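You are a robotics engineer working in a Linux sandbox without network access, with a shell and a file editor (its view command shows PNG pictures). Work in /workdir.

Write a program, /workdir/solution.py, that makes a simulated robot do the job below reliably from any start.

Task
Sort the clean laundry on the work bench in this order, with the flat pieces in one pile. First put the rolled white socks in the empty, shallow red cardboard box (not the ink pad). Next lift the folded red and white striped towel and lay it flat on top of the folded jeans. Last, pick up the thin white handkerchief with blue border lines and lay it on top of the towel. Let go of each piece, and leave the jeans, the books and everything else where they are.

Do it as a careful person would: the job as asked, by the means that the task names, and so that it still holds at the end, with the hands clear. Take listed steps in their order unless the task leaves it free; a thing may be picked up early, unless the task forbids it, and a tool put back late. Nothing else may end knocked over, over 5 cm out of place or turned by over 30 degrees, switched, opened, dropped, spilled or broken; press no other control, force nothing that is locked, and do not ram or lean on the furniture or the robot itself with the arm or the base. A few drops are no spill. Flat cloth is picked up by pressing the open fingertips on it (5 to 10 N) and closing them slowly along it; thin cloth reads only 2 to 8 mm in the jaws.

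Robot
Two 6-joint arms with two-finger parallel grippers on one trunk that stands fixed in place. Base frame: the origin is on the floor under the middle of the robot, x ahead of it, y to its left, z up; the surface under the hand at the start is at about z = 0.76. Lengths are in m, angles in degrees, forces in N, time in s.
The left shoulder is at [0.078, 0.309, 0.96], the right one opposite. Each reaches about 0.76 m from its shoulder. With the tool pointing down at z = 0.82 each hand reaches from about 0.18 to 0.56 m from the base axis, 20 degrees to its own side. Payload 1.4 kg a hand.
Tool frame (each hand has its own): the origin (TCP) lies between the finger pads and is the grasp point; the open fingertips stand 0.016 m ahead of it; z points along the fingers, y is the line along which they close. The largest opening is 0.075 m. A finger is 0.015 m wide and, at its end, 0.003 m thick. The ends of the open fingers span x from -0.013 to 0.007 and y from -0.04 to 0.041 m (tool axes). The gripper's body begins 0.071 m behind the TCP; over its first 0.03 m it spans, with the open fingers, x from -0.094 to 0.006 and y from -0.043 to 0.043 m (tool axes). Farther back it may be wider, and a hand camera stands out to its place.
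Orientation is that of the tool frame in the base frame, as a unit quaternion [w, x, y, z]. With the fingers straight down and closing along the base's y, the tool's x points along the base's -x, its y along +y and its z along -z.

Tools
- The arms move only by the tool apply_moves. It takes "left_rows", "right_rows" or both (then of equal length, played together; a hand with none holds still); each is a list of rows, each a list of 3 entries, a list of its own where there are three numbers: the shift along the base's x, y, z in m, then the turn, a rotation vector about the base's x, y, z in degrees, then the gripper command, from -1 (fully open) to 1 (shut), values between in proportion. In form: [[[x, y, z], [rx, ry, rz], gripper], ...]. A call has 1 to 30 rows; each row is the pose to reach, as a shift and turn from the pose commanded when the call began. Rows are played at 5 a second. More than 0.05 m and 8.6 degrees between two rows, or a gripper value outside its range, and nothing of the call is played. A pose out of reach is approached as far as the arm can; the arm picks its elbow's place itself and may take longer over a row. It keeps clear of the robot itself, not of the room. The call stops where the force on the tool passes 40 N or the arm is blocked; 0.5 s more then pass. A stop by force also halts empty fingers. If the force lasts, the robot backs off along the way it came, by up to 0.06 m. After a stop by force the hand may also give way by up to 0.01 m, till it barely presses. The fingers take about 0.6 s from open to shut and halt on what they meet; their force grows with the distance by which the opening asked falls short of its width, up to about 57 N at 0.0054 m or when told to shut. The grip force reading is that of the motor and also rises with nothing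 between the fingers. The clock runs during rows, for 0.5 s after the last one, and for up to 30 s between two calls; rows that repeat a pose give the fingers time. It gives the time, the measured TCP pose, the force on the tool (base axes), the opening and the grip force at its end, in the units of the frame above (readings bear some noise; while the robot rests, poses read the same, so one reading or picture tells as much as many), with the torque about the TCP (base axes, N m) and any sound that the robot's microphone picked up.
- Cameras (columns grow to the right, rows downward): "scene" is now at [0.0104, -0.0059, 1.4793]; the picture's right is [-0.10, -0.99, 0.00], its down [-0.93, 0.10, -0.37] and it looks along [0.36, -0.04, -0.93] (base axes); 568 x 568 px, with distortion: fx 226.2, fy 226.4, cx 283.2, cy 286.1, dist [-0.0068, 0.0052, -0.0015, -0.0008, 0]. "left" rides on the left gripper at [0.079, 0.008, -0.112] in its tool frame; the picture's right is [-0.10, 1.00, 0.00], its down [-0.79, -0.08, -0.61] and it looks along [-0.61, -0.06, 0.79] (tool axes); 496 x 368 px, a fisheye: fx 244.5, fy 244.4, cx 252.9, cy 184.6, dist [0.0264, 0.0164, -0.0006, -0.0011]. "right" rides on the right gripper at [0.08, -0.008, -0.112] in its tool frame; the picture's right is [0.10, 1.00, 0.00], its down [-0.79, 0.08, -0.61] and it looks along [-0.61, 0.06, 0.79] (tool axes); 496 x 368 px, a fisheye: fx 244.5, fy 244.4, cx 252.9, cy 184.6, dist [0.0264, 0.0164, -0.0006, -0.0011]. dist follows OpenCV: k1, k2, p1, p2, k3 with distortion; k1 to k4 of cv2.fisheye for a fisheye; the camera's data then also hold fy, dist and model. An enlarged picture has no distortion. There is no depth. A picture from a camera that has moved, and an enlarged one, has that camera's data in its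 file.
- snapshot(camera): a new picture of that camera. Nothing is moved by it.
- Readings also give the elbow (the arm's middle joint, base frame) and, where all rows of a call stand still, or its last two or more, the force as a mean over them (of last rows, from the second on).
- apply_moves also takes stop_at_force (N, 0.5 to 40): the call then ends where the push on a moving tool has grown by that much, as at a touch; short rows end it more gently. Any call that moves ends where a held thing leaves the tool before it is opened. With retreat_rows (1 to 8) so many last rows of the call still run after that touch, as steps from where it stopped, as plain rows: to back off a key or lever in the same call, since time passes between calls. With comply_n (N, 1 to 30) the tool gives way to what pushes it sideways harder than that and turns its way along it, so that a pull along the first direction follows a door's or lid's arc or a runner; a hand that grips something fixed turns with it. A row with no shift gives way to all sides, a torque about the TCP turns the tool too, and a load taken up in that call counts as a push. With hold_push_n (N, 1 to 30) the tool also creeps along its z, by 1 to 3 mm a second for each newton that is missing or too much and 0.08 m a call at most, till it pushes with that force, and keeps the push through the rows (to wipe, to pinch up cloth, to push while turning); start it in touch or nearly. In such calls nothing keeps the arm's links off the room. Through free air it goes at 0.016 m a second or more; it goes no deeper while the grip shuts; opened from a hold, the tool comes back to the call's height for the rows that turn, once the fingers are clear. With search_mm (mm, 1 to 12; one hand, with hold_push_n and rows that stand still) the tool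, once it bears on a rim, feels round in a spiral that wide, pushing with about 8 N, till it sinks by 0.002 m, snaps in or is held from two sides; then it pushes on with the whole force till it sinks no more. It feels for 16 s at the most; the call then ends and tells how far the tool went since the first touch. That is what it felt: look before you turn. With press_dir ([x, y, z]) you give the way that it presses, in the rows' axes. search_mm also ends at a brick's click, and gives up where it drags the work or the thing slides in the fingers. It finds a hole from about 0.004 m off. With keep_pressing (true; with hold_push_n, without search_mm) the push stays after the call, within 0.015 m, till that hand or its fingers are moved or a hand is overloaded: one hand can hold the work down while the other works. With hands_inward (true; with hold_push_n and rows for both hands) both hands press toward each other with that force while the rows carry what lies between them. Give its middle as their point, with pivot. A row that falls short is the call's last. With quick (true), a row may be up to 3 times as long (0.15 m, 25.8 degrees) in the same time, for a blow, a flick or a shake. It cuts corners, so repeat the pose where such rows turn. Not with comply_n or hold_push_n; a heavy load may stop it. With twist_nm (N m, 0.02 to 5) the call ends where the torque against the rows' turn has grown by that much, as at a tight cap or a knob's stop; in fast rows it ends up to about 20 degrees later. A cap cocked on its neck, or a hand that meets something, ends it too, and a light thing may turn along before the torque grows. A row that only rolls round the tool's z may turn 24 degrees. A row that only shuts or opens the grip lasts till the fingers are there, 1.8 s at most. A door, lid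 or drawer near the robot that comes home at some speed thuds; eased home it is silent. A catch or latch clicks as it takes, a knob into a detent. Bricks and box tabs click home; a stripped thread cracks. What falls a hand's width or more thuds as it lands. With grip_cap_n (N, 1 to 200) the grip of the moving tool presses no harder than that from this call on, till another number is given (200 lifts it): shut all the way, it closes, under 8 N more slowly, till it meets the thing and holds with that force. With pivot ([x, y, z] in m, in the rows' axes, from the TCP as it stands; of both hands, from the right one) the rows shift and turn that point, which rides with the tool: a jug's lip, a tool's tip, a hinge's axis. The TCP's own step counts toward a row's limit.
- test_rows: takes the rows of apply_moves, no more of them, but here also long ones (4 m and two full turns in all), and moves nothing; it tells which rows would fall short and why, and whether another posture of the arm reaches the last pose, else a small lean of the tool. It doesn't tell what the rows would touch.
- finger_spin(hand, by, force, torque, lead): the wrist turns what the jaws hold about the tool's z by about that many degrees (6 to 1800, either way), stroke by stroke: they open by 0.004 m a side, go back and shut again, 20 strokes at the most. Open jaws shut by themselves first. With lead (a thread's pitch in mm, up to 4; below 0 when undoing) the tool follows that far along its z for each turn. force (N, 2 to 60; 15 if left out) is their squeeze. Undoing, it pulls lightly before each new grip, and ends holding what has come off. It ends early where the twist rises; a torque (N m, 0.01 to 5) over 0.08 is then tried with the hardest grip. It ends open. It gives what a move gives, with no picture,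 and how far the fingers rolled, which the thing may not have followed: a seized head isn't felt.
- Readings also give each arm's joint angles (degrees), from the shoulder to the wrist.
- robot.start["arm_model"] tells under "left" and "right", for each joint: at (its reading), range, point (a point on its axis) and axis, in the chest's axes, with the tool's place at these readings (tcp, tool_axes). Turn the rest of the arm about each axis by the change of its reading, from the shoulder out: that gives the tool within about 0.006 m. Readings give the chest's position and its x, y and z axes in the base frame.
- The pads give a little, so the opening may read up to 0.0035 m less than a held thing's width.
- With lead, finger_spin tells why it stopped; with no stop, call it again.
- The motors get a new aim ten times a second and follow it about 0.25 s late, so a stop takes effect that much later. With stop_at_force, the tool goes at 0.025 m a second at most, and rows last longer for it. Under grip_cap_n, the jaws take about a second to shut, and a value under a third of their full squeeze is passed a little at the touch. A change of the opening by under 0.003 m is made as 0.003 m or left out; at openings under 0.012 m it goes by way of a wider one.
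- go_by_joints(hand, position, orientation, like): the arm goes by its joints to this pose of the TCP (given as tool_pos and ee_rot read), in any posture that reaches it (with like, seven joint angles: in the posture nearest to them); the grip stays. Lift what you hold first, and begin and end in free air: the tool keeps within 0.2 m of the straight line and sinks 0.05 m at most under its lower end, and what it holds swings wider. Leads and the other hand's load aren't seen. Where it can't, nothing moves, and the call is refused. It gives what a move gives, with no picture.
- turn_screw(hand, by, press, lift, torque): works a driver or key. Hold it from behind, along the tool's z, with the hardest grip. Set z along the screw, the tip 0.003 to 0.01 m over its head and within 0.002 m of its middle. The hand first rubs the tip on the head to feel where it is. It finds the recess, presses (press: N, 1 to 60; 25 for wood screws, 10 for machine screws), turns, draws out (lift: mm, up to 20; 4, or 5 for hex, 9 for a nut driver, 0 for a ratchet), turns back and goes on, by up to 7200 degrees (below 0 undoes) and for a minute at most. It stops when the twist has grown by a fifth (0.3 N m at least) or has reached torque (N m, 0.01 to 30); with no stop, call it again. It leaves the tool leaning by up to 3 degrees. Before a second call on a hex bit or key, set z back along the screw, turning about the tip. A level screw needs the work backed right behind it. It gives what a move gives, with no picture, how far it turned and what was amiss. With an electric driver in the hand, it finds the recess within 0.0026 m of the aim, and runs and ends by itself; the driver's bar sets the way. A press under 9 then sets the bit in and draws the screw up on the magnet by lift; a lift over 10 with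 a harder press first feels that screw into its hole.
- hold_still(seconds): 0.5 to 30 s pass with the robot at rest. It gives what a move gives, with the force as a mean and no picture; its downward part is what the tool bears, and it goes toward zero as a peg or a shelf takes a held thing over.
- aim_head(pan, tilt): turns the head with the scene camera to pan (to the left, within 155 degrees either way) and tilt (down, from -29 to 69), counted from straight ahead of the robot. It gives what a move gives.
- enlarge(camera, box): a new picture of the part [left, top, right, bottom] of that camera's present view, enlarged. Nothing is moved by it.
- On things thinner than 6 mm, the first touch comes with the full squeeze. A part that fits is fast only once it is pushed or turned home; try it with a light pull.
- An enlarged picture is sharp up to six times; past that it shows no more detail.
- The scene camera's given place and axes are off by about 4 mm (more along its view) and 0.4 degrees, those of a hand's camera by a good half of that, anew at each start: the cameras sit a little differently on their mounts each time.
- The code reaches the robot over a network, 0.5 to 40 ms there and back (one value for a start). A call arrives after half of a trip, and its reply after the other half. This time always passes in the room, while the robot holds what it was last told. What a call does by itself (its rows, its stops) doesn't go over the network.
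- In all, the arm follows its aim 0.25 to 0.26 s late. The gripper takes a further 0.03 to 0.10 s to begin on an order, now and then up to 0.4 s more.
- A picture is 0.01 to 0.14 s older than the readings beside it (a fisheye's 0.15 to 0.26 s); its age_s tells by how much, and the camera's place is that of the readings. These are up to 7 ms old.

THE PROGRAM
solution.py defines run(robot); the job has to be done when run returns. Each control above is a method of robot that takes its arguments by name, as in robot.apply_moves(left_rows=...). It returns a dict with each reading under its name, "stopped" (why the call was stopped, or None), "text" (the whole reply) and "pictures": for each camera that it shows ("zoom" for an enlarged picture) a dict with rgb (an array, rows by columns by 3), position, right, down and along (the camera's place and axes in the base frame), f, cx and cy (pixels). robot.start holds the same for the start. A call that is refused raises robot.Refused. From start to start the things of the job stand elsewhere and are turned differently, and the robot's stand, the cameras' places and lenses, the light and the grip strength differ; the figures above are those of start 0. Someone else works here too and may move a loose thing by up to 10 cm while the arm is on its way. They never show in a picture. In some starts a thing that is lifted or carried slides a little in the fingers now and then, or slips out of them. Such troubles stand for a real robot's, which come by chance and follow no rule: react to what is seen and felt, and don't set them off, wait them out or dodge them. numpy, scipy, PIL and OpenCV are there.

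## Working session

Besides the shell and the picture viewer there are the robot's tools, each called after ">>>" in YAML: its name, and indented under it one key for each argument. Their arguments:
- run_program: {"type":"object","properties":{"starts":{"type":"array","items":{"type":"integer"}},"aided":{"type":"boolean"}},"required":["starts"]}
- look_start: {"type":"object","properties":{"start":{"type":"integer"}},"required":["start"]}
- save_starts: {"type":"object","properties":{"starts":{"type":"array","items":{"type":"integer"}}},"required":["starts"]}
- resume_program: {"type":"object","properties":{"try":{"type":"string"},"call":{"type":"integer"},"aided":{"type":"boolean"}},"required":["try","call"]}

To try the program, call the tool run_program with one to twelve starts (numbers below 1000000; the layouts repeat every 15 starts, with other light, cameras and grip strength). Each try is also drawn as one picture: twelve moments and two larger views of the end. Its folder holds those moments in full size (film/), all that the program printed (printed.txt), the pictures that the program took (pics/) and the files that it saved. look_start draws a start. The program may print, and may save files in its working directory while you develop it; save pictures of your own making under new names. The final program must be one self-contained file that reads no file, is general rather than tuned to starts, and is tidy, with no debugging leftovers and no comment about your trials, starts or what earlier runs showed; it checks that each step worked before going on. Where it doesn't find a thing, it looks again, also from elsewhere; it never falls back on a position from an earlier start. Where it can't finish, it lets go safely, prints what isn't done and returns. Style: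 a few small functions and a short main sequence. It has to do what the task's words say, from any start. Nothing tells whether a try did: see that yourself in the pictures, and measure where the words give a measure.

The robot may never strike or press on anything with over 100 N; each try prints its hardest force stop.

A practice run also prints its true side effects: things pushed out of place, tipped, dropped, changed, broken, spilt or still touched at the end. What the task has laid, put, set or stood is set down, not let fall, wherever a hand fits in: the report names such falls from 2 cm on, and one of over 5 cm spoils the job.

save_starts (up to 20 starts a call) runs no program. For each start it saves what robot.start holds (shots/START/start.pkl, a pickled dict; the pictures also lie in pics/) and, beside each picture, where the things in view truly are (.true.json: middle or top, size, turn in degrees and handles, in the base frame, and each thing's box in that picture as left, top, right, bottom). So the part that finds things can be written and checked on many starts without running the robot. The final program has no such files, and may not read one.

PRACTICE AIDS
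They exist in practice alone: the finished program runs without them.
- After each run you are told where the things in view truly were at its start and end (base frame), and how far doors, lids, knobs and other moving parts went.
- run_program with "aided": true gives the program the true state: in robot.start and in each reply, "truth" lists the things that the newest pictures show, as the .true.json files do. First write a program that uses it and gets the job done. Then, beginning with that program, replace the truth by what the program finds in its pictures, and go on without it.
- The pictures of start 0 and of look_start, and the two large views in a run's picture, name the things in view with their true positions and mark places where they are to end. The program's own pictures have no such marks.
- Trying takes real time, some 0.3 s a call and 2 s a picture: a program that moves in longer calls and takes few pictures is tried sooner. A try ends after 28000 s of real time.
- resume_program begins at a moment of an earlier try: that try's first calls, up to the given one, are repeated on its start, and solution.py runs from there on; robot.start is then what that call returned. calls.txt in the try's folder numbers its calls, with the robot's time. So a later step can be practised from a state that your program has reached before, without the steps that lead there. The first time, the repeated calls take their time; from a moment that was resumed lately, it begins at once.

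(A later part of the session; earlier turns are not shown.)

>>> run_program:
  starts: [60,61,62,63,64,65,66,67,68,70,72,74]
  aided: true

```text
start 60: the program ran to its end; ended at 106 s after 78 calls; force stops 0; side effects: none; picture: runs/015_start60/film.png
truly, at the start (base frame, m): rolled socks middle [0.379, 0.4, 0.79], turned -140.0 degrees; red box top [0.373, 0.214, 0.764], turned -162.0 degrees; folded tea towel middle [0.416, -0.457, 0.858], turned -90.0 degrees; folded jeans middle [0.444, -0.179, 0.776], turned 95.0 degrees; handkerchief middle [0.607, 0.167, 0.779], its own corners [[0.481, 0.291, 0.779], [0.485, 0.042, 0.78], [0.733, 0.049, 0.779], [0.73, 0.29, 0.781]], 100% lying open; book middle [0.426, -0.448, 0.835], turned -90.0 degrees; book middle [0.426, -0.448, 0.805], turned -90.0 degrees; book middle [0.426, -0.448, 0.775], turned -90.0 degrees; red card box middle [0.373, 0.214, 0.773], turned -162.0 degrees; rubber stamp middle [0.675, -0.357, 0.799], turned -90.0 degrees; right bench drawer middle [0.415, -0.434, 0.645], slid to 0.0 (shut 0.0, open 0.32); iron middle [0.68, 0.408, 0.921], turned -98.0 degrees; iron heat dial middle [0.68, 0.404, 0.909], turned to 0.0 degrees (shut 0.0, open 270.0); sponge middle [0.704, -0.107, 0.776]; table ironing board middle [0.606, 0.268, 0.769], turned -90.0 degrees
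truly, at the end (base frame, m): rolled socks middle [0.366, 0.211, 0.794], turned 111.0 degrees; folded tea towel middle [0.453, -0.18, 0.8], turned -84.0 degrees; folded jeans middle [0.444, -0.179, 0.776], turned 95.0 degrees; handkerchief middle [0.421, -0.198, 0.81], its own corners [[0.493, -0.083, 0.805], [0.392, -0.205, 0.812], [0.397, -0.201, 0.81], [0.557, -0.173, 0.792]], 55% lying open; book middle [0.426, -0.448, 0.835], turned -90.0 degrees; book middle [0.426, -0.448, 0.805], turned -90.0 degrees; recipe card middle [0.282, -0.669, 0.761], turned -90.0 degrees; book middle [0.426, -0.448, 0.775], turned -90.0 degrees; recipe card middle [0.387, -0.669, 0.761], turned -90.0 degrees; cassette middle [0.522, -0.598, 0.764], turned -100.0 degrees; red card box middle [0.373, 0.214, 0.773], turned -162.0 degrees; right bench drawer middle [0.415, -0.434, 0.645], slid to 0.0 (shut 0.0, open 0.32)
truly, parts that move: right bench drawer slides from 0 (shut) to 320 (open) mm: 0 at the start, 0 to 0 on the way, 0 at the end; iron heat dial turns from 0 (shut) to 270 (open) degrees: 0 at the start, 0 to 0 on the way, 0 at the end; left bench drawer slides from 0 (shut) to 320 (open) mm: 0 at the start, 0 to 0 on the way, 0 at the end; disc player play key slides from 0 (shut) to 2 (open) mm: -0 at the start, -0 to -0 on the way, -0 at the end; disc player skip key slides from 0 (shut) to 2 (open) mm: -0 at the start, -0 to -0 on the way, -0 at the end; disc player open catch slides from 0 (shut) to 6 (open) mm: -0 at the start, -0 to -0 on the way, -0 at the end
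B open 0.55 true radial/behind [-0.006 -0.036] seen [-0.004 -0.026]
The laundry is sorted.

start 61: the program ran to its end; ended at 106 s after 75 calls; force stops 0; side effects: none; picture: runs/015_start61/film.png
truly, at the start (base frame, m): rolled socks middle [0.288, 0.479, 0.79], turned 70.0 degrees; red box top [0.278, 0.299, 0.764], turned 99.0 degrees; folded tea towel middle [0.449, -0.309, 0.858], turned -87.0 degrees; folded jeans middle [0.47, 0.002, 0.776], turned -87.0 degrees; handkerchief middle [0.606, 0.325, 0.779], its own corners [[0.474, 0.442, 0.779], [0.491, 0.194, 0.78], [0.739, 0.214, 0.779], [0.723, 0.455, 0.781]], 100% lying open; red card box middle [0.278, 0.299, 0.773], turned 99.0 degrees; book middle [0.458, -0.299, 0.835], turned -87.0 degrees; book middle [0.458, -0.299, 0.805], turned -87.0 degrees; book middle [0.458, -0.299, 0.775], turned -87.0 degrees; right bench drawer middle [0.446, -0.285, 0.645], slid to 0.0 (shut 0.0, open 0.32)
truly, at the end (base frame, m): rolled socks middle [0.271, 0.278, 0.794], turned 9.0 degrees; folded tea towel middle [0.487, -0.01, 0.8], turned -78.0 degrees; folded jeans middle [0.47, 0.002, 0.776], turned -87.0 degrees; handkerchief middle [0.473, -0.007, 0.813], its own corners [[0.492, 0.132, 0.795], [0.479, 0.012, 0.808], [0.531, -0.07, 0.808], [0.603, 0.021, 0.806]], 50% lying open; recipe card middle [0.327, -0.528, 0.761], turned -87.0 degrees; red card box middle [0.278, 0.299, 0.773], turned 99.0 degrees; recipe card middle [0.431, -0.521, 0.761], turned -87.0 degrees; book middle [0.458, -0.299, 0.835], turned -87.0 degrees; book middle [0.458, -0.299, 0.805], turned -87.0 degrees; book middle [0.458, -0.299, 0.775], turned -87.0 degrees; cassette middle [0.562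, -0.443, 0.764], turned -97.0 degrees; cassette middle [0.565, -0.573, 0.764], turned -79.0 degrees
truly, parts that move: right bench drawer slides from 0 (shut) to 320 (open) mm: 0 at the start, 0 to 0 on the way, 0 at the end; left bench drawer slides from 0 (shut) to 320 (open) mm: 0 at the start, 0 to 0 on the way, 0 at the end; iron heat dial turns from 0 (shut) to 270 (open) degrees: 0 at the start, 0 to 0 on the way, 0 at the end; disc player play key slides from 0 (shut) to 2 (open) mm: -0 at the start, -0 to -0 on the way, -0 at the end; disc player open catch slides from 0 (shut) to 6 (open) mm: -0 at the start, -0 to -0 on the way, -0 at the end; disc player skip key slides from 0 (shut) to 2 (open) mm: -0 at the start, -0 to -0 on the way, -0 at the end
A open 0.5 true radial/behind [-0.013 -0.006] seen [-0.012  0.012]
The laundry is sorted.

start 62: the program ran to its end; ended at 175 s after 119 calls; force stops 0; side effects: none; picture: runs/015_start62/film.png
truly, at the start (base frame, m): rolled socks middle [0.428, 0.284, 0.79], turned -115.0 degrees; red box top [0.414, 0.122, 0.764], turned -7.0 degrees; folded tea towel middle [0.494, -0.467, 0.858], turned -91.0 degrees; folded jeans middle [0.533, -0.17, 0.776], turned -96.0 degrees; handkerchief middle [0.705, 0.15, 0.779], its own corners [[0.583, 0.278, 0.779], [0.58, 0.029, 0.78], [0.828, 0.028, 0.779], [0.832, 0.27, 0.781]], 100% lying open; red card box middle [0.414, 0.122, 0.773], turned -7.0 degrees; book middle [0.505, -0.459, 0.835], turned -91.0 degrees; book middle [0.505, -0.459, 0.805], turned -91.0 degrees; book middle [0.505, -0.459, 0.775], turned -91.0 degrees
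truly, at the end (base frame, m): rolled socks middle [0.407, 0.131, 0.795], turned 82.0 degrees; folded tea towel middle [0.546, -0.177, 0.8], turned -110.0 degrees; folded jeans middle [0.532, -0.17, 0.776], turned -96.0 degrees; handkerchief middle [0.539, -0.162, 0.809], its own corners [[0.566, -0.021, 0.793], [0.546, -0.173, 0.808], [0.555, -0.193, 0.809], [0.67, -0.123, 0.792]], 58% lying open; book middle [0.504, -0.459, 0.835], turned -91.0 degrees; recipe card middle [0.354, -0.675, 0.761], turned -91.0 degrees; book middle [0.505, -0.459, 0.805], turned -91.0 degrees; book middle [0.505, -0.459, 0.775], turned -91.0 degrees; recipe card middle [0.459, -0.678, 0.761], turned -91.0 degrees
truly, parts that move: left bench drawer slides from 0 (shut) to 320 (open) mm: 0 at the start, 0 to 0 on the way, 0 at the end; iron heat dial turns from 0 (shut) to 270 (open) degrees: 0 at the start, 0 to 0 on the way, 0 at the end; right bench drawer slides from 0 (shut) to 320 (open) mm: 0 at the start, 0 to 0 on the way, 0 at the end; disc player play key slides from 0 (shut) to 2 (open) mm: -0 at the start, -0 to -0 on the way, -0 at the end; disc player skip key slides from 0 (shut) to 2 (open) mm: -0 at the start, -0 to -0 on the way, -0 at the end; disc player open catch slides from 0 (shut) to 6 (open) mm: -0 at the start, -0 to -0 on the way, -0 at the end
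Attempt given up: nothing is in the hand
Attempt given up: nothing is in the hand
Attempt given up: nothing is in the hand
B open 0.58 true radial/behind [-0.016  0.006] seen [-0.01   0.032]
The laundry is sorted.

start 63: the program ran to its end; ended at 104 s after 75 calls; force stops 0; side effects: none; picture: runs/015_start63/film.png
truly, at the start (base frame, m): rolled socks middle [0.24, 0.423, 0.79], turned 92.0 degrees; red box top [0.367, 0.279, 0.764], turned 5.0 degrees; folded tea towel middle [0.402, -0.286, 0.858], turned -89.0 degrees; folded jeans middle [0.36, -0.016, 0.776], turned -84.0 degrees; handkerchief middle [0.588, 0.34, 0.779], its own corners [[0.461, 0.462, 0.779], [0.467, 0.214, 0.78], [0.715, 0.223, 0.779], [0.71, 0.464, 0.781]], 100% lying open; red card box middle [0.367, 0.279, 0.773], turned 5.0 degrees; book middle [0.412, -0.277, 0.835], turned -89.0 degrees; book middle [0.412, -0.277, 0.805], turned -89.0 degrees; book middle [0.412, -0.277, 0.775], turned -89.0 degrees; left bench drawer middle [0.391, 0.348, 0.645], slid to 0.0 (shut 0.0, open 0.32); table ironing board middle [0.586, 0.441, 0.769], turned -89.0 degrees; right bench drawer middle [0.401, -0.262, 0.645], slid to 0.0 (shut 0.0, open 0.32); sponge middle [0.687, 0.067, 0.776]
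truly, at the end (base frame, m): rolled socks middle [0.361, 0.267, 0.794], turned -84.0 degrees; red box top [0.367, 0.279, 0.764], turned 5.0 degrees; folded tea towel middle [0.371, -0.026, 0.8], turned -86.0 degrees; folded jeans middle [0.36, -0.016, 0.776], turned -84.0 degrees; handkerchief middle [0.34, -0.041, 0.816], its own corners [[0.279, -0.055, 0.795], [0.322, -0.112, 0.805], [0.456, 0.017, 0.806], [0.377, 0.09, 0.792]], 35% lying open; recipe card middle [0.271, -0.499, 0.761], turned -89.0 degrees; recipe card middle [0.376, -0.498, 0.761], turned -89.0 degrees; book middle [0.412, -0.277, 0.835], turned -89.0 degrees; book middle [0.412, -0.277, 0.805], turned -89.0 degrees; red card box middle [0.367, 0.279, 0.773], turned 5.0 degrees; book middle [0.412, -0.277, 0.775], turned -89.0 degrees; cassette middle [0.506, -0.556, 0.764], turned -81.0 degrees; cassette middle [0.509, -0.426, 0.764], turned -99.0 degrees; eject key middle [0.541, -0.779, 0.905], slid to -0.0 (shut 0.0, open 0.008)
truly, parts that move: left bench drawer slides from 0 (shut) to 320 (open) mm: 0 at the start, 0 to 0 on the way, 0 at the end; right bench drawer slides from 0 (shut) to 320 (open) mm: 0 at the start, 0 to 0 on the way, 0 at the end; eject key slides from 0 (shut) to 8 (open) mm: -0 at the start, -0 to -0 on the way, -0 at the end; iron heat dial turns from 0 (shut) to 270 (open) degrees: 0 at the start, 0 to 0 on the way, 0 at the end; disc player play key slides from 0 (shut) to 2 (open) mm: -0 at the start, -0 to -0 on the way, -0 at the end; disc player open catch slides from 0 (shut) to 6 (open) mm: -0 at the start, -0 to -0 on the way, -0 at the end; disc player skip key slides from 0 (shut) to 2 (open) mm: -0 at the start, -0 to -0 on the way, -0 at the end
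C open 0.35 true radial/behind [-0.01  -0.033] seen [ 0.008 -0.019]
The laundry is sorted.

start 64: the program ran to its end; ended at 115 s after 77 calls; force stops 0; side effects: none; picture: runs/015_start64/film.png
truly, at the start (base frame, m): rolled socks middle [0.382, 0.45, 0.79], turned 91.0 degrees; red box top [0.301, 0.178, 0.764], turned 63.0 degrees; folded tea towel middle [0.366, -0.39, 0.858], turned -95.0 degrees; folded jeans middle [0.432, -0.086, 0.776], turned -95.0 degrees; handkerchief middle [0.613, 0.214, 0.779], its own corners [[0.499, 0.349, 0.779], [0.481, 0.101, 0.78], [0.728, 0.085, 0.779], [0.747, 0.326, 0.781]], 100% lying open; book middle [0.377, -0.382, 0.835], turned -95.0 degrees; book middle [0.377, -0.382, 0.805], turned -95.0 degrees; book middle [0.377, -0.382, 0.775], turned -95.0 degrees; red card box middle [0.301, 0.178, 0.773], turned 63.0 degrees; right bench drawer middle [0.367, -0.366, 0.645], slid to 0.0 (shut 0.0, open 0.32); rubber stamp middle [0.633, -0.314, 0.799], turned -95.0 degrees; left bench drawer middle [0.419, 0.241, 0.645], slid to 0.0 (shut 0.0, open 0.32); table ironing board middle [0.622, 0.314, 0.769], turned -95.0 degrees; sponge middle [0.684, -0.067, 0.776]
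truly, at the end (base frame, m): rolled socks middle [0.289, 0.171, 0.794], turned -24.0 degrees; folded tea towel middle [0.435, -0.09, 0.8], turned -83.0 degrees; folded jeans middle [0.432, -0.086, 0.776], turned -95.0 degrees; handkerchief middle [0.404, -0.098, 0.813], its own corners [[0.421, 0.037, 0.792], [0.35, -0.032, 0.812], [0.391, -0.082, 0.815], [0.541, -0.096, 0.803]], 45% lying open; book middle [0.377, -0.383, 0.835], turned -95.0 degrees; recipe card middle [0.213, -0.589, 0.761], turned -95.0 degrees; book middle [0.377, -0.382, 0.805], turned -95.0 degrees; recipe card middle [0.318, -0.598, 0.761], turned -95.0 degrees; book middle [0.377, -0.382, 0.775], turned -95.0 degrees; cassette middle [0.458, -0.54, 0.764], turned -105.0 degrees; cassette middle [0.442, -0.669, 0.764], turned -87.0 degrees; red card box middle [0.301, 0.179, 0.773], turned 63.0 degrees; disc player play key middle [0.589, -0.536, 0.801], slid to -0.0 (shut 0.0, open 0.002); disc player skip key middle [0.587, -0.565, 0.801], slid to -0.0 (shut 0.0, open 0.002); cassette middle [0.532, -0.672, 0.764], turned -100.0 degrees
truly, parts that move: right bench drawer slides from 0 (shut) to 320 (open) mm: 0 at the start, 0 to 0 on the way, 0 at the end; left bench drawer slides from 0 (shut) to 320 (open) mm: 0 at the start, 0 to 0 on the way, 0 at the end; disc player play key slides from 0 (shut) to 2 (open) mm: -0 at the start, -0 to -0 on the way, -0 at the end; disc player skip key slides from 0 (shut) to 2 (open) mm: -0 at the start, -0 to -0 on the way, -0 at the end; iron heat dial turns from 0 (shut) to 270 (open) degrees: 0 at the start, 0 to 0 on the way, 0 at the end; disc player open catch slides from 0 (shut) to 6 (open) mm: -0 at the start, -0 to -0 on the way,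 -0 at the end
A open 0.45 true radial/behind [-0.015 -0.028] seen [-0.004 -0.019]
The laundry is sorted.

start 65: the program ran to its end; ended at 105 s after 74 calls; force stops 0; side effects: none; picture: runs/015_start65/film.png
truly, at the start (base frame, m): rolled socks middle [0.298, 0.478, 0.79], turned 61.0 degrees; red box top [0.346, 0.26, 0.764], turned 2.0 degrees; folded tea towel middle [0.424, -0.3, 0.858], turned -86.0 degrees; folded jeans middle [0.398, -0.029, 0.776], turned -88.0 degrees; handkerchief middle [0.572, 0.336, 0.779], its own corners [[0.438, 0.451, 0.779], [0.459, 0.203, 0.78], [0.706, 0.227, 0.779], [0.686, 0.468, 0.781]], 100% lying open; red card box middle [0.346, 0.26, 0.773], turned 2.0 degrees; book middle [0.434, -0.29, 0.835], turned -86.0 degrees; left bench drawer middle [0.375, 0.332, 0.645], slid to 0.0 (shut 0.0, open 0.32); book middle [0.434, -0.29, 0.805], turned -86.0 degrees; book middle [0.434, -0.29, 0.775], turned -86.0 degrees; table ironing board middle [0.564, 0.437, 0.769], turned -86.0 degrees
truly, at the end (base frame, m): rolled socks middle [0.331, 0.265, 0.794], turned -87.0 degrees; folded tea towel middle [0.406, -0.036, 0.8], turned -78.0 degrees; folded jeans middle [0.398, -0.029, 0.776], turned -88.0 degrees; handkerchief middle [0.366, -0.048, 0.81], its own corners [[0.455, 0.022, 0.808], [0.348, -0.02, 0.808], [0.374, -0.052, 0.812], [0.485, 0.014, 0.809]], 44% lying open; recipe card middle [0.306, -0.521, 0.761], turned -86.0 degrees; recipe card middle [0.41, -0.513, 0.761], turned -86.0 degrees; book middle [0.434, -0.29, 0.835], turned -86.0 degrees; book middle [0.434, -0.29, 0.805], turned -86.0 degrees; red card box middle [0.343, 0.261, 0.773], turned 2.0 degrees; book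 middle [0.434, -0.29, 0.775], turned -86.0 degrees; cassette middle [0.54, -0.433, 0.764], turned -96.0 degrees; cassette middle [0.545, -0.563, 0.764], turned -78.0 degrees; table ironing board middle [0.564, 0.437, 0.769], turned -86.0 degrees; iron heat dial middle [0.628, 0.578, 0.909], turned to 0.0 degrees (shut 0.0, open 270.0); iron middle [0.628, 0.581, 0.921], turned -94.0 degrees
truly, parts that move: left bench drawer slides from 0 (shut) to 320 (open) mm: 0 at the start, 0 to 0 on the way, 0 at the end; iron heat dial turns from 0 (shut) to 270 (open) degrees: 0 at the start, 0 to 0 on the way, 0 at the end; right bench drawer slides from 0 (shut) to 320 (open) mm: 0 at the start, 0 to 0 on the way, 0 at the end; disc player play key slides from 0 (shut) to 2 (open) mm: -0 at the start, -0 to -0 on the way, -0 at the end; disc player open catch slides from 0 (shut) to 6 (open) mm: -0 at the start, -0 to -0 on the way, -0 at the end; disc player skip key slides from 0 (shut) to 2 (open) mm: -0 at the start, -0 to -0 on the way, -0 at the end
A open 0.44 true radial/behind [-0.02  -0.037] seen [-0.012 -0.027]
The laundry is sorted.

start 66: the program ran to its end; ended at 109 s after 79 calls; force stops 0; side effects: none; picture: runs/015_start66/film.png
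truly, at the start (base frame, m): rolled socks middle [0.38, 0.308, 0.79], turned 157.0 degrees; red box top [0.385, 0.149, 0.764], turned -92.0 degrees; folded tea towel middle [0.414, -0.401, 0.858], turned -92.0 degrees; folded jeans middle [0.375, -0.136, 0.776], turned -96.0 degrees; handkerchief middle [0.633, 0.214, 0.779], its own corners [[0.513, 0.343, 0.779], [0.506, 0.095, 0.78], [0.754, 0.09, 0.779], [0.762, 0.332, 0.781]], 100% lying open; red card box middle [0.385, 0.149, 0.773], turned -92.0 degrees; book middle [0.424, -0.393, 0.835], turned -92.0 degrees; book middle [0.424, -0.393, 0.805], turned -92.0 degrees; book middle [0.424, -0.393, 0.775], turned -92.0 degrees; left bench drawer middle [0.437, 0.232, 0.645], slid to 0.0 (shut 0.0, open 0.32); right bench drawer middle [0.414, -0.377, 0.645], slid to 0.0 (shut 0.0, open 0.32)
truly, at the end (base frame, m): rolled socks middle [0.367, 0.141, 0.797], turned -179.0 degrees; folded tea towel middle [0.382, -0.158, 0.8], turned -93.0 degrees; folded jeans middle [0.375, -0.136, 0.776], turned -96.0 degrees; handkerchief middle [0.363, -0.151, 0.811], its own corners [[0.406, -0.014, 0.792], [0.352, -0.19, 0.808], [0.39, -0.189, 0.808], [0.503, -0.162, 0.793]], 51% lying open; recipe card middle [0.271, -0.607, 0.761], turned -92.0 degrees; book middle [0.424, -0.393, 0.835], turned -92.0 degrees; book middle [0.424, -0.393, 0.805], turned -92.0 degrees; recipe card middle [0.376, -0.611, 0.761], turned -92.0 degrees; book middle [0.424, -0.393, 0.775], turned -92.0 degrees; cassette middle [0.513, -0.546, 0.764], turned -102.0 degrees; cassette middle [0.503, -0.676, 0.764], turned -84.0 degrees; right bench drawer middle [0.414, -0.377, 0.645], slid to 0.0 (shut 0.0, open 0.32)
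truly, parts that move: left bench drawer slides from 0 (shut) to 320 (open) mm: 0 at the start, 0 to 0 on the way, 0 at the end; right bench drawer slides from 0 (shut) to 320 (open) mm: 0 at the start, 0 to 0 on the way, 0 at the end; iron heat dial turns from 0 (shut) to 270 (open) degrees: 0 at the start, 0 to 0 on the way, 0 at the end; disc player play key slides from 0 (shut) to 2 (open) mm: -0 at the start, -0 to -0 on the way, -0 at the end; disc player open catch slides from 0 (shut) to 6 (open) mm: -0 at the start, -0 to -0 on the way, -0 at the end; disc player skip key slides from 0 (shut) to 2 (open) mm: -0 at the start, -0 to -0 on the way, -0 at the end
A open 0.51 true radial/behind [-0.016 -0.012] seen [-0.025 -0.009]
The laundry is sorted.

start 67: the program ran to its end; ended at 107 s after 77 calls; force stops 0; side effects: none; picture: runs/015_start67/film.png
truly, at the start (base frame, m): rolled socks middle [0.319, 0.375, 0.79], turned 75.0 degrees; red box top [0.365, 0.226, 0.764], turned -178.0 degrees; folded tea towel middle [0.438, -0.336, 0.858], turned -88.0 degrees; folded jeans middle [0.447, -0.058, 0.776], turned -87.0 degrees; handkerchief middle [0.607, 0.294, 0.779], its own corners [[0.477, 0.413, 0.779], [0.49, 0.165, 0.78], [0.737, 0.181, 0.779], [0.726, 0.422, 0.781]], 100% lying open; red card box middle [0.365, 0.226, 0.773], turned -178.0 degrees; book middle [0.447, -0.327, 0.835], turned -88.0 degrees; book middle [0.447, -0.327, 0.805], turned -88.0 degrees; book middle [0.447, -0.327, 0.775], turned -88.0 degrees; left bench drawer middle [0.41, 0.297, 0.645], slid to 0.0 (shut 0.0, open 0.32); right bench drawer middle [0.436, -0.313, 0.645], slid to 0.0 (shut 0.0, open 0.32)
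truly, at the end (base frame, m): rolled socks middle [0.366, 0.218, 0.794], turned -87.0 degrees; folded tea towel middle [0.46, -0.065, 0.8], turned -78.0 degrees; folded jeans middle [0.447, -0.058, 0.776], turned -87.0 degrees; handkerchief middle [0.438, -0.079, 0.809], its own corners [[0.472, 0.06, 0.792], [0.435, -0.078, 0.808], [0.427, -0.096, 0.808], [0.575, -0.051, 0.792]], 57% lying open; recipe card middle [0.312, -0.553, 0.761], turned -88.0 degrees; recipe card middle [0.417, -0.549, 0.761], turned -88.0 degrees; book middle [0.448, -0.327, 0.835], turned -88.0 degrees; book middle [0.447, -0.327, 0.805], turned -88.0 degrees; book middle [0.447, -0.327, 0.775], turned -88.0 degrees; cassette middle [0.549, -0.473, 0.764], turned -98.0 degrees; red card box middle [0.364, 0.226, 0.773], turned -178.0 degrees; cassette middle [0.549, -0.603, 0.764], turned -80.0 degrees
truly, parts that move: left bench drawer slides from 0 (shut) to 320 (open) mm: 0 at the start, 0 to 0 on the way, 0 at the end; right bench drawer slides from 0 (shut) to 320 (open) mm: 0 at the start, 0 to 0 on the way, 0 at the end; iron heat dial turns from 0 (shut) to 270 (open) degrees: 0 at the start, 0 to 0 on the way, 0 at the end; disc player play key slides from 0 (shut) to 2 (open) mm: -0 at the start, -0 to -0 on the way, -0 at the end; disc player open catch slides from 0 (shut) to 6 (open) mm: -0 at the start, -0 to -0 on the way, -0 at the end; disc player skip key slides from 0 (shut) to 2 (open) mm: -0 at the start, -0 to -0 on the way, -0 at the end
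B open 0.57 true radial/behind [-0.007 -0.025] seen [-0.005 -0.019]
The laundry is sorted.

start 68: the program ran to its end; ended at 102 s after 76 calls; force stops 0; side effects: none; picture: runs/015_start68/film.png
truly, at the start (base frame, m): rolled socks middle [0.307, 0.33, 0.79], turned -13.0 degrees; red box top [0.279, 0.196, 0.764], turned -101.0 degrees; folded tea towel middle [0.386, -0.391, 0.858], turned -90.0 degrees; folded jeans middle [0.416, -0.101, 0.776], turned 86.0 degrees; handkerchief middle [0.585, 0.231, 0.779], its own corners [[0.461, 0.356, 0.779], [0.462, 0.108, 0.78], [0.71, 0.111, 0.779], [0.71, 0.353, 0.781]], 100% lying open; book middle [0.396, -0.382, 0.835], turned -90.0 degrees; book middle [0.396, -0.382, 0.805], turned -90.0 degrees; red card box middle [0.279, 0.196, 0.773], turned -101.0 degrees; book middle [0.396, -0.382, 0.775], turned -90.0 degrees; rubber stamp middle [0.647, -0.294, 0.799], turned -90.0 degrees; right bench drawer middle [0.385, -0.367, 0.645], slid to 0.0 (shut 0.0, open 0.32); cassette middle [0.49, -0.533, 0.764], turned -100.0 degrees; left bench drawer middle [0.389, 0.243, 0.645], slid to 0.0 (shut 0.0, open 0.32); sponge middle [0.678, -0.044, 0.776]
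truly, at the end (base frame, m): rolled socks middle [0.271, 0.2, 0.795], turned -14.0 degrees; folded tea towel middle [0.422, -0.109, 0.8], turned -83.0 degrees; folded jeans middle [0.416, -0.101, 0.776], turned 86.0 degrees; handkerchief middle [0.389, -0.113, 0.808], its own corners [[0.413, 0.032, 0.793], [0.384, -0.12, 0.809], [0.403, -0.126, 0.808], [0.501, -0.086, 0.792]], 58% lying open; recipe card middle [0.25, -0.601, 0.761], turned -90.0 degrees; book middle [0.396, -0.382, 0.835], turned -91.0 degrees; book middle [0.396, -0.382, 0.805], turned -90.0 degrees; recipe card middle [0.355, -0.602, 0.761], turned -90.0 degrees; book middle [0.396, -0.382, 0.775], turned -90.0 degrees; cassette middle [0.49, -0.533, 0.764], turned -100.0 degrees; red card box middle [0.279, 0.196, 0.773], turned -101.0 degrees; cassette middle [0.484, -0.663, 0.764], turned -82.0 degrees
truly, parts that move: right bench drawer slides from 0 (shut) to 320 (open) mm: 0 at the start, 0 to 0 on the way, 0 at the end; left bench drawer slides from 0 (shut) to 320 (open) mm: 0 at the start, 0 to 0 on the way, 0 at the end; iron heat dial turns from 0 (shut) to 270 (open) degrees: 0 at the start, 0 to 0 on the way, 0 at the end; disc player play key slides from 0 (shut) to 2 (open) mm: -0 at the start, -0 to -0 on the way, -0 at the end; disc player open catch slides from 0 (shut) to 6 (open) mm: -0 at the start, -0 to -0 on the way, -0 at the end; disc player skip key slides from 0 (shut) to 2 (open) mm: -0 at the start, -0 to -0 on the way, -0 at the end
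B open 0.58 true radial/behind [-0.019 -0.028] seen [-0.018 -0.015]
The laundry is sorted.

start 70: the program ran to its end; ended at 104 s after 79 calls; force stops 0; side effects: none; picture: runs/015_start70/film.png
truly, at the start (base frame, m): rolled socks middle [0.325, 0.47, 0.79], turned -49.0 degrees; red box top [0.333, 0.279, 0.764], turned 93.0 degrees; folded tea towel middle [0.435, -0.309, 0.858], turned -89.0 degrees; folded jeans middle [0.457, -0.002, 0.776], turned 90.0 degrees; handkerchief middle [0.619, 0.317, 0.779], its own corners [[0.491, 0.44, 0.779], [0.499, 0.191, 0.78], [0.746, 0.201, 0.779], [0.741, 0.442, 0.781]], 100% lying open; red card box middle [0.333, 0.279, 0.773], turned 93.0 degrees; book middle [0.444, -0.3, 0.835], turned -89.0 degrees; book middle [0.444, -0.3, 0.805], turned -89.0 degrees; left bench drawer middle [0.422, 0.325, 0.645], slid to 0.0 (shut 0.0, open 0.32); book middle [0.444, -0.3, 0.775], turned -89.0 degrees; table ironing board middle [0.617, 0.418, 0.769], turned -89.0 degrees; right bench drawer middle [0.433, -0.285, 0.645], slid to 0.0 (shut 0.0, open 0.32)
truly, at the end (base frame, m): rolled socks middle [0.315, 0.272, 0.794], turned 4.0 degrees; folded tea towel middle [0.465, -0.009, 0.8], turned -73.0 degrees; folded jeans middle [0.457, -0.002, 0.776], turned 90.0 degrees; handkerchief middle [0.428, -0.021, 0.809], its own corners [[0.429, 0.115, 0.792], [0.406, -0.077, 0.808], [0.454, -0.026, 0.809], [0.535, 0.071, 0.81]], 54% lying open; recipe card middle [0.303, -0.523, 0.761], turned -89.0 degrees; recipe card middle [0.408, -0.521, 0.761], turned -89.0 degrees; book middle [0.444, -0.3, 0.835], turned -89.0 degrees; book middle [0.444, -0.3, 0.805], turned -89.0 degrees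; red card box middle [0.333, 0.28, 0.773], turned 93.0 degrees; book middle [0.444, -0.3, 0.775], turned -89.0 degrees; cassette middle [0.542, -0.448, 0.764], turned -99.0 degrees; cassette middle [0.539, -0.578, 0.764], turned -81.0 degrees
truly, parts that move: left bench drawer slides from 0 (shut) to 320 (open) mm: 0 at the start, 0 to 0 on the way, 0 at the end; right bench drawer slides from 0 (shut) to 320 (open) mm: 0 at the start, 0 to 0 on the way, 0 at the end; iron heat dial turns from 0 (shut) to 270 (open) degrees: 0 at the start, 0 to 0 on the way, 0 at the end; disc player play key slides from 0 (shut) to 2 (open) mm: -0 at the start, -0 to -0 on the way, -0 at the end; disc player open catch slides from 0 (shut) to 6 (open) mm: -0 at the start, -0 to -0 on the way, -0 at the end; disc player skip key slides from 0 (shut) to 2 (open) mm: -0 at the start, -0 to -0 on the way, -0 at the end
B open 0.54 true radial/behind [-0.021 -0.032] seen [-0.02  -0.017]
The laundry is sorted.

start 72: the program ran to its end; ended at 120 s after 90 calls; force stops 0; side effects: none; picture: runs/015_start72/film.png
truly, at the start (base frame, m): rolled socks middle [0.333, 0.416, 0.79], turned 129.0 degrees; red box top [0.29, 0.216, 0.764], turned -77.0 degrees; folded tea towel middle [0.38, -0.333, 0.858], turned -89.0 degrees; folded jeans middle [0.416, -0.024, 0.776], turned -89.0 degrees; handkerchief middle [0.568, 0.292, 0.779], its own corners [[0.441, 0.415, 0.779], [0.447, 0.167, 0.78], [0.695, 0.175, 0.779], [0.69, 0.416, 0.781]], 100% lying open; book middle [0.389, -0.324, 0.835], turned -89.0 degrees; book middle [0.389, -0.324, 0.805], turned -89.0 degrees; red card box middle [0.29, 0.216, 0.773], turned -77.0 degrees; book middle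 [0.389, -0.324, 0.775], turned -89.0 degrees; table ironing board middle [0.566, 0.393, 0.769], turned -89.0 degrees; left bench drawer middle [0.371, 0.301, 0.645], slid to 0.0 (shut 0.0, open 0.32); iron heat dial middle [0.64, 0.53, 0.909], turned to 0.0 degrees (shut 0.0, open 270.0); iron middle [0.639, 0.533, 0.921], turned -98.0 degrees; right bench drawer middle [0.379, -0.309, 0.645], slid to 0.0 (shut 0.0, open 0.32)
truly, at the end (base frame, m): rolled socks middle [0.276, 0.21, 0.794], turned -170.0 degrees; folded tea towel middle [0.422, -0.038, 0.8], turned -84.0 degrees; folded jeans middle [0.416, -0.024, 0.776], turned -89.0 degrees; handkerchief middle [0.4, -0.052, 0.807], its own corners [[0.405, 0.099, 0.796], [0.388, -0.066, 0.808], [0.399, -0.059, 0.808], [0.552, -0.032, 0.797]], 64% lying open; recipe card middle [0.247, -0.546, 0.761], turned -89.0 degrees; recipe card middle [0.352, -0.545, 0.761], turned -89.0 degrees; book middle [0.389, -0.324, 0.835], turned -89.0 degrees; book middle [0.389, -0.324, 0.805], turned -89.0 degrees; book middle [0.389, -0.324, 0.775], turned -89.0 degrees; cassette middle [0.486, -0.473, 0.764], turned -99.0 degrees; cassette middle [0.483, -0.603, 0.764], turned -81.0 degrees; red card box middle [0.29, 0.215, 0.773], turned -77.0 degrees; iron heat dial middle [0.64, 0.53, 0.909], turned to 0.0 degrees (shut 0.0, open 270.0); table ironing board middle [0.566, 0.393, 0.769], turned -89.0 degrees; iron middle [0.639, 0.533, 0.921], turned -98.0 degrees; cassette middle [0.573, -0.597, 0.764], turned -94.0 degrees
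truly, parts that move: left bench drawer slides from 0 (shut) to 320 (open) mm: 0 at the start, 0 to 0 on the way, 0 at the end; iron heat dial turns from 0 (shut) to 270 (open) degrees: 0 at the start, 0 to 0 on the way, 0 at the end; right bench drawer slides from 0 (shut) to 320 (open) mm: 0 at the start, 0 to 0 on the way, 0 at the end; disc player play key slides from 0 (shut) to 2 (open) mm: -0 at the start, -0 to -0 on the way, -0 at the end; disc player open catch slides from 0 (shut) to 6 (open) mm: -0 at the start, -0 to -0 on the way, -0 at the end; disc player skip key slides from 0 (shut) to 2 (open) mm: -0 at the start, -0 to -0 on the way, -0 at the end
Attempt given up: nothing is in the hand
B open 0.64 true radial/behind [-0.006 -0.025] seen [-0.006 -0.019]
The laundry is sorted.

start 74: the program ran to its end; ended at 213 s after 151 calls; force stops 0; side effects: none; picture: runs/015_start74/film.png
truly, at the start (base frame, m): rolled socks middle [0.444, 0.427, 0.79], turned -163.0 degrees; red box top [0.337, 0.19, 0.764], turned 134.0 degrees; folded tea towel middle [0.422, -0.402, 0.858], turned -92.0 degrees; folded jeans middle [0.379, -0.117, 0.776], turned -91.0 degrees; handkerchief middle [0.642, 0.213, 0.779], its own corners [[0.522, 0.342, 0.779], [0.515, 0.094, 0.78], [0.763, 0.089, 0.779], [0.771, 0.331, 0.781]], 100% lying open; book middle [0.433, -0.393, 0.835], turned -92.0 degrees; book middle [0.433, -0.393, 0.805], turned -92.0 degrees; book middle [0.433, -0.393, 0.775], turned -92.0 degrees; red card box middle [0.337, 0.19, 0.773], turned 134.0 degrees; right bench drawer middle [0.422, -0.378, 0.645], slid to 0.0 (shut 0.0, open 0.32)
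truly, at the end (base frame, m): rolled socks middle [0.335, 0.185, 0.794], turned -131.0 degrees; folded tea towel middle [0.387, -0.126, 0.8], turned -85.0 degrees; folded jeans middle [0.379, -0.117, 0.776], turned -91.0 degrees; handkerchief middle [0.361, -0.121, 0.81], its own corners [[0.383, 0.019, 0.79], [0.298, -0.067, 0.8], [0.37, -0.116, 0.81], [0.505, -0.122, 0.792]], 53% lying open; recipe card middle [0.279, -0.607, 0.761], turned -92.0 degrees; book middle [0.433, -0.394, 0.835], turned -92.0 degrees; book middle [0.433, -0.393, 0.805], turned -92.0 degrees; recipe card middle [0.384, -0.612, 0.761], turned -92.0 degrees; book middle [0.433, -0.393, 0.775], turned -92.0 degrees; cassette middle [0.522, -0.547, 0.764], turned -102.0 degrees; red card box middle [0.337, 0.19, 0.773], turned 134.0 degrees; cassette middle [0.512, -0.677, 0.764], turned -84.0 degrees; right bench drawer middle [0.422, -0.378, 0.645], slid to 0.0 (shut 0.0, open 0.32)
truly, parts that move: right bench drawer slides from 0 (shut) to 320 (open) mm: 0 at the start, 0 to 0 on the way, 0 at the end; iron heat dial turns from 0 (shut) to 270 (open) degrees: 0 at the start, 0 to 0 on the way, 0 at the end; left bench drawer slides from 0 (shut) to 320 (open) mm: 0 at the start, 0 to 0 on the way, 0 at the end; disc player play key slides from 0 (shut) to 2 (open) mm: -0 at the start, -0 to -0 on the way, -0 at the end; disc player open catch slides from 0 (shut) to 6 (open) mm: -0 at the start, -0 to -0 on the way, -0 at the end; disc player skip key slides from 0 (shut) to 2 (open) mm: -0 at the start, -0 to -0 on the way, -0 at the end
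Attempt given up: nothing is in the hand
Attempt given up: nothing is in the hand
Attempt given up: nothing is in the hand
Attempt given up: nothing is in the hand
Attempt given up: nothing is in the hand
B open 0.53 true radial/behind [-0.02  -0.018] seen [-0.002 -0.002]
The laundry is sorted.
```

```bash
cd /workdir/dev; cat mk.sh; for f in head.py see.py tw.py look.py; do echo "#### $f"; cat $f; done
```

```text
#!/bin/sh
cd /workdir/dev; cat head.py see.py tw.py look.py arm.py steps.py "$@" > ../solution.py; python3 -c "import ast;ast.parse(open('../solution.py').read())"; wc -l ../solution.py
#### head.py
"""Socks into the red box, towel onto the jeans, handkerchief onto the towel."""
from collections import namedtuple
from itertools import product

import cv2
import numpy as np
from scipy.ndimage import map_coordinates
from scipy.optimize import least_squares
from scipy.spatial.transform import Rotation

# Heights above the floor and sizes (m).
BENCH, BOARD, BOX_RIM, JEANS_TOP, BOOKS_TOP = 0.76, 0.778, 0.786, 0.792, 0.85
TOWEL_THICK, TOWEL_HALF, SOCKS_RADIUS, HANKIE_HALF = 0.017, 0.08, 0.03, 0.125
TIP = 0.016  # the fingertips stand this far ahead of the TCP
OPEN, SHUT = -1.0, 1.0
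ATTEMPTS = 7
UP = np.array([0.0, 0.0, 1.0])
SHOULDER = np.array([0.06, 0.3, 0.96])  # the left arm's first axis; the right one mirrors it

CELL = 0.002  # pictures are redrawn as a plan of the bench with cells of this size
PLAN = np.dstack(np.meshgrid(np.arange(0.12, 0.92, CELL), np.arange(-0.7, 0.7, CELL), 0.0))

Thing = namedtuple("Thing", "centre yaw length width outline")


class Setback(Exception):
    """An attempt has to be given up; the step may be tried again."""


def heading(yaw):
    return np.array([np.cos(np.radians(yaw)), np.sin(np.radians(yaw)), 0.0])


def spin(v, yaw):
    return Rotation.from_euler("z", yaw, degrees=True).apply(v)


def bearing(v):
    return np.degrees(np.arctan2(v[1], v[0]))


def nearest(yaw, to, period):
    """The angle nearest to `to` that equals `yaw` modulo `period`."""
    return to + (yaw - to + period / 2) % period - period / 2


def at_height(p, z):
    return np.array([p[0], p[1], z])


def apart(p, q):
    return np.hypot(p[0] - q[0], p[1] - q[1])


def attitude(yaw, pitch=0.0, roll=0.0):
    """Fingers down, pitched toward the heading `yaw`, then rolled about their own axis."""
    return Rotation.from_euler("ZYZ", [yaw, 180 - pitch, roll], degrees=True)
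#### see.py


def project(picture, points):
    """Pixel positions of base-frame points."""
    x, y, z = ((points - picture["position"]) @ picture[axis] for axis in ("right", "down", "along"))
    radius = np.hypot(x, y) + 1e-9
    angle = np.minimum(np.arctan2(radius, z), 1.5)
    if picture.get("model") == "fisheye":
        spread = angle * np.polyval([*picture["dist"][::-1], 1], angle ** 2)
    else:
        spread = np.tan(angle)
    return np.stack([x, y], -1) * (picture["f"] * spread / radius)[..., None] + [picture["cx"], picture["cy"]]


def colours(picture):
    """Log lightness, redness and blueness, balanced on the bench's wood so that white has no tint."""
    r, g, b = cv2.split(np.log(cv2.GaussianBlur(picture["rgb"].astype(np.float32), (0, 0), 0.7) + 4))
    tones = np.dstack([g, r - g, b - g])
    wood = (g > 4.2) & (r - g > 0.15) & (r - g < 0.55) & (b - g < -0.25)
    if not wood.any():
        raise Setback("the bench is not in view")
    return tones - np.median(tones[wood], axis=0) + np.float32([0, 0.23, -0.35])


def plan_view(pictures, z):
    """Lightness, redness and blueness of the plan's cells at height z; NaN where unseen."""
    view = np.full(PLAN.shape, np.nan, np.float32)
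    for picture in pictures:
        pixels = project(picture, PLAN + UP * z).astype(np.float32)
        seen = cv2.remap(colours(picture), pixels, None, cv2.INTER_LINEAR, borderValue=[np.nan] * 3)
        view = np.where(np.isnan(view), seen, view)
    return cv2.split(view)


def morph(layer, operation, size):
    disc = cv2.getStructuringElement(cv2.MORPH_ELLIPSE, (round(size / CELL) | 1,) * 2)
    return cv2.morphologyEx(np.nan_to_num(layer), operation, disc)


def patches(mask, z, join, trim):
    """The mask's patches, with gaps up to `join` bridged and parts thinner than `trim` cut off."""
    mask = morph(morph(mask.astype(np.uint8), cv2.MORPH_CLOSE, join), cv2.MORPH_OPEN, trim)
    things = []
    for outline in cv2.findContours(mask, cv2.RETR_EXTERNAL, cv2.CHAIN_APPROX_NONE)[0]:
        middle, (a, b), yaw = cv2.minAreaRect(outline)
        centre = PLAN[0, 0] + at_height(np.multiply(middle, CELL), z)
        things.append(Thing(centre, yaw + 90 * (b > a), (max(a, b) + 1) * CELL, (min(a, b) + 1) * CELL, outline))
    return things


def share(mask, thing, border=False):
    """The part of a patch, or of a band along its border, that the mask covers."""
    area = cv2.drawContours(np.zeros(mask.shape, np.uint8), [thing.outline], 0, 1, 25 if border else cv2.FILLED)
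    return mask[area > 0].mean()


def misfit(thing, length, width):
    return max(abs(thing.length / length - 1), abs(thing.width / width - 1))


def best_fit(things, length, width, tolerance):
    fits = [thing for thing in things if misfit(thing, length, width) < tolerance]
    return min(fits, key=lambda thing: misfit(thing, length, width), default=None)


def find_socks(pictures):
    """A pale roll that wood or the red box surrounds."""
    z = BENCH + SOCKS_RADIUS
    light, red, blue = plan_view(pictures, z)
    socks, best = None, 0.15
    for tint, shade in ((0.3, -0.7), (0.2, -0.7), (0.1, -0.7), (0.3, 0.05), (0.3, 0.3)):
        for thing in patches((red - blue < tint) & (light > shade), z, 0.008, 0.024):
            if misfit(thing, 0.105, 0.063) < 0.3 and apart(thing.centre, SHOULDER) < 0.56:
                score = share(red - blue > tint, thing, border=True) - misfit(thing, 0.105, 0.063)
                if score > best:
                    socks, best = thing, score + 0.05
    return socks


def find_box(pictures, tolerance=0.25):
    light, red, blue = plan_view(pictures, BOX_RIM)
    return best_fit(patches((red > 0.6) & (blue > 0.02), BOX_RIM, 0.006, 0.006), 0.173, 0.116, tolerance)


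def find_jeans(pictures):
    light, red, blue = plan_view(pictures, JEANS_TOP)
    denim = (blue - red - 0.4 * light > 0.12) & (blue > 0.05) & (abs(red + 0.05) < 0.13) & (light > -0.7)
    return best_fit(patches(denim, JEANS_TOP, 0.006, 0.014), 0.34, 0.255, 0.2)


def find_towel(pictures):
    """A square of red stripes; its apparent size tells whether it lies high or low."""
    things = []
    for z in (BOOKS_TOP, JEANS_TOP):
        light, red, blue = plan_view(pictures, z + TOWEL_THICK)
        stripes = (red > 0.45) & (blue < 0.04) & (light > -1.25)
        things += [t for t in patches(stripes, z + TOWEL_THICK / 2, 0.026, 0.03) if share(light > 0, t) > 0.08]
    return best_fit(things, 0.162, 0.157, 0.25)


def find_hankie(pictures, z):
    """Thin blue lines, with the white cloth around them."""
    light, red, blue = plan_view(pictures, z)
    whiteness = np.nan_to_num(light - 2 * abs(blue - red), nan=-1)
    cloth = morph(whiteness, cv2.MORPH_CLOSE, 0.018)
    lines = (cloth > 0.05) & (cloth - whiteness > 0.3) & (blue - red > 0.08) & (abs(red + 0.15) < 0.2)
    if not lines.any():
        return None
    white = (whiteness > np.median(cloth[lines]) - 0.16) & (morph(red, cv2.MORPH_CLOSE, 0.018) < 0.3)
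    things = [t for t in patches(white | lines, z, 0.018, 0.018) if t.width > 0.06 and share(lines, t) > 0.02]
    return max(things, key=lambda t: cv2.contourArea(t.outline), default=None)
#### tw.py


def towel_red(light, red, blue):
    return np.nan_to_num(np.clip((red - 0.15) / 0.45, 0, 1) * (blue > -0.22) * (light + red > -0.55))


def towel_offset(picture, overhead, towel, tip):
    """How far the towel's point `tip` seems shifted to a hand's camera.

    The stripes seen from overhead are laid over the hand's picture, coarsely first and then finely.
    """
    top = towel.centre[2] + TOWEL_THICK / 2
    pattern, seen = towel_red(*plan_view(overhead, top)), towel_red(*cv2.split(colours(picture)))
    axes = np.array([heading(towel.yaw), heading(towel.yaw + 90)])
    near = abs((PLAN - towel.centre) @ axes.T).max(-1) < TOWEL_HALF + 0.015
    points = PLAN[near] + UP * top - tip

    def mismatch(pose, wanted, layer):
        pixels = project(picture, Rotation.from_rotvec(pose[3:]).apply(points) + tip + pose[:3])
        return np.r_[map_coordinates(layer, pixels.T[::-1], order=1, mode="nearest") - wanted, pose[3:] * 40]

    def refine(pose, blur):
        layers = cv2.GaussianBlur(pattern, (0, 0), blur)[near], cv2.GaussianBlur(seen, (0, 0), 1.5 * blur)
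        return least_squares(mismatch, pose, args=layers, x_scale=0.01, ftol=1e-4)

    coarse = refine(np.zeros(6), 7).x
    fits = [refine(coarse + np.r_[axes[1] * shift, 0, 0, 0], 1) for shift in (-0.02, -0.01, 0, 0.01, 0.02)]
    fit = min(fits, key=lambda f: f.cost)
    return fit.x[:3] if np.mean(fit.fun ** 2) < 0.1 else None
#### look.py


def overview(robot):
    """Two enlarged pictures of the head camera that together cover the bench."""
    lens = robot.start["pictures"]["scene"]
    halves = np.array([[-0.88, -0.55, 0.1, 0.43], [-0.1, -0.55, 0.88, 0.43]])
    boxes = (halves * lens["f"] + [lens["cx"], lens["cy"]] * 2).clip(0, len(lens["rgb"]) - 1)
    return [robot.enlarge(camera="scene", box=box)["pictures"]["zoom"] for box in boxes.astype(int).tolist()]


def survey(robot, **finders):
    """Pictures of the bench and the named things in them, from other head poses if need be."""
    for pan, tilt in ((0, 60), (14, 54), (-14, 66)):
        robot.aim_head(pan=pan, tilt=tilt)
        pictures = overview(robot)
        found = {name: find(pictures) for name, find in finders.items()}
        if all(found.values()):
            return pictures, *found.values()
    raise Setback("cannot see the " + " or the ".join(name for name in found if not found[name]))
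```

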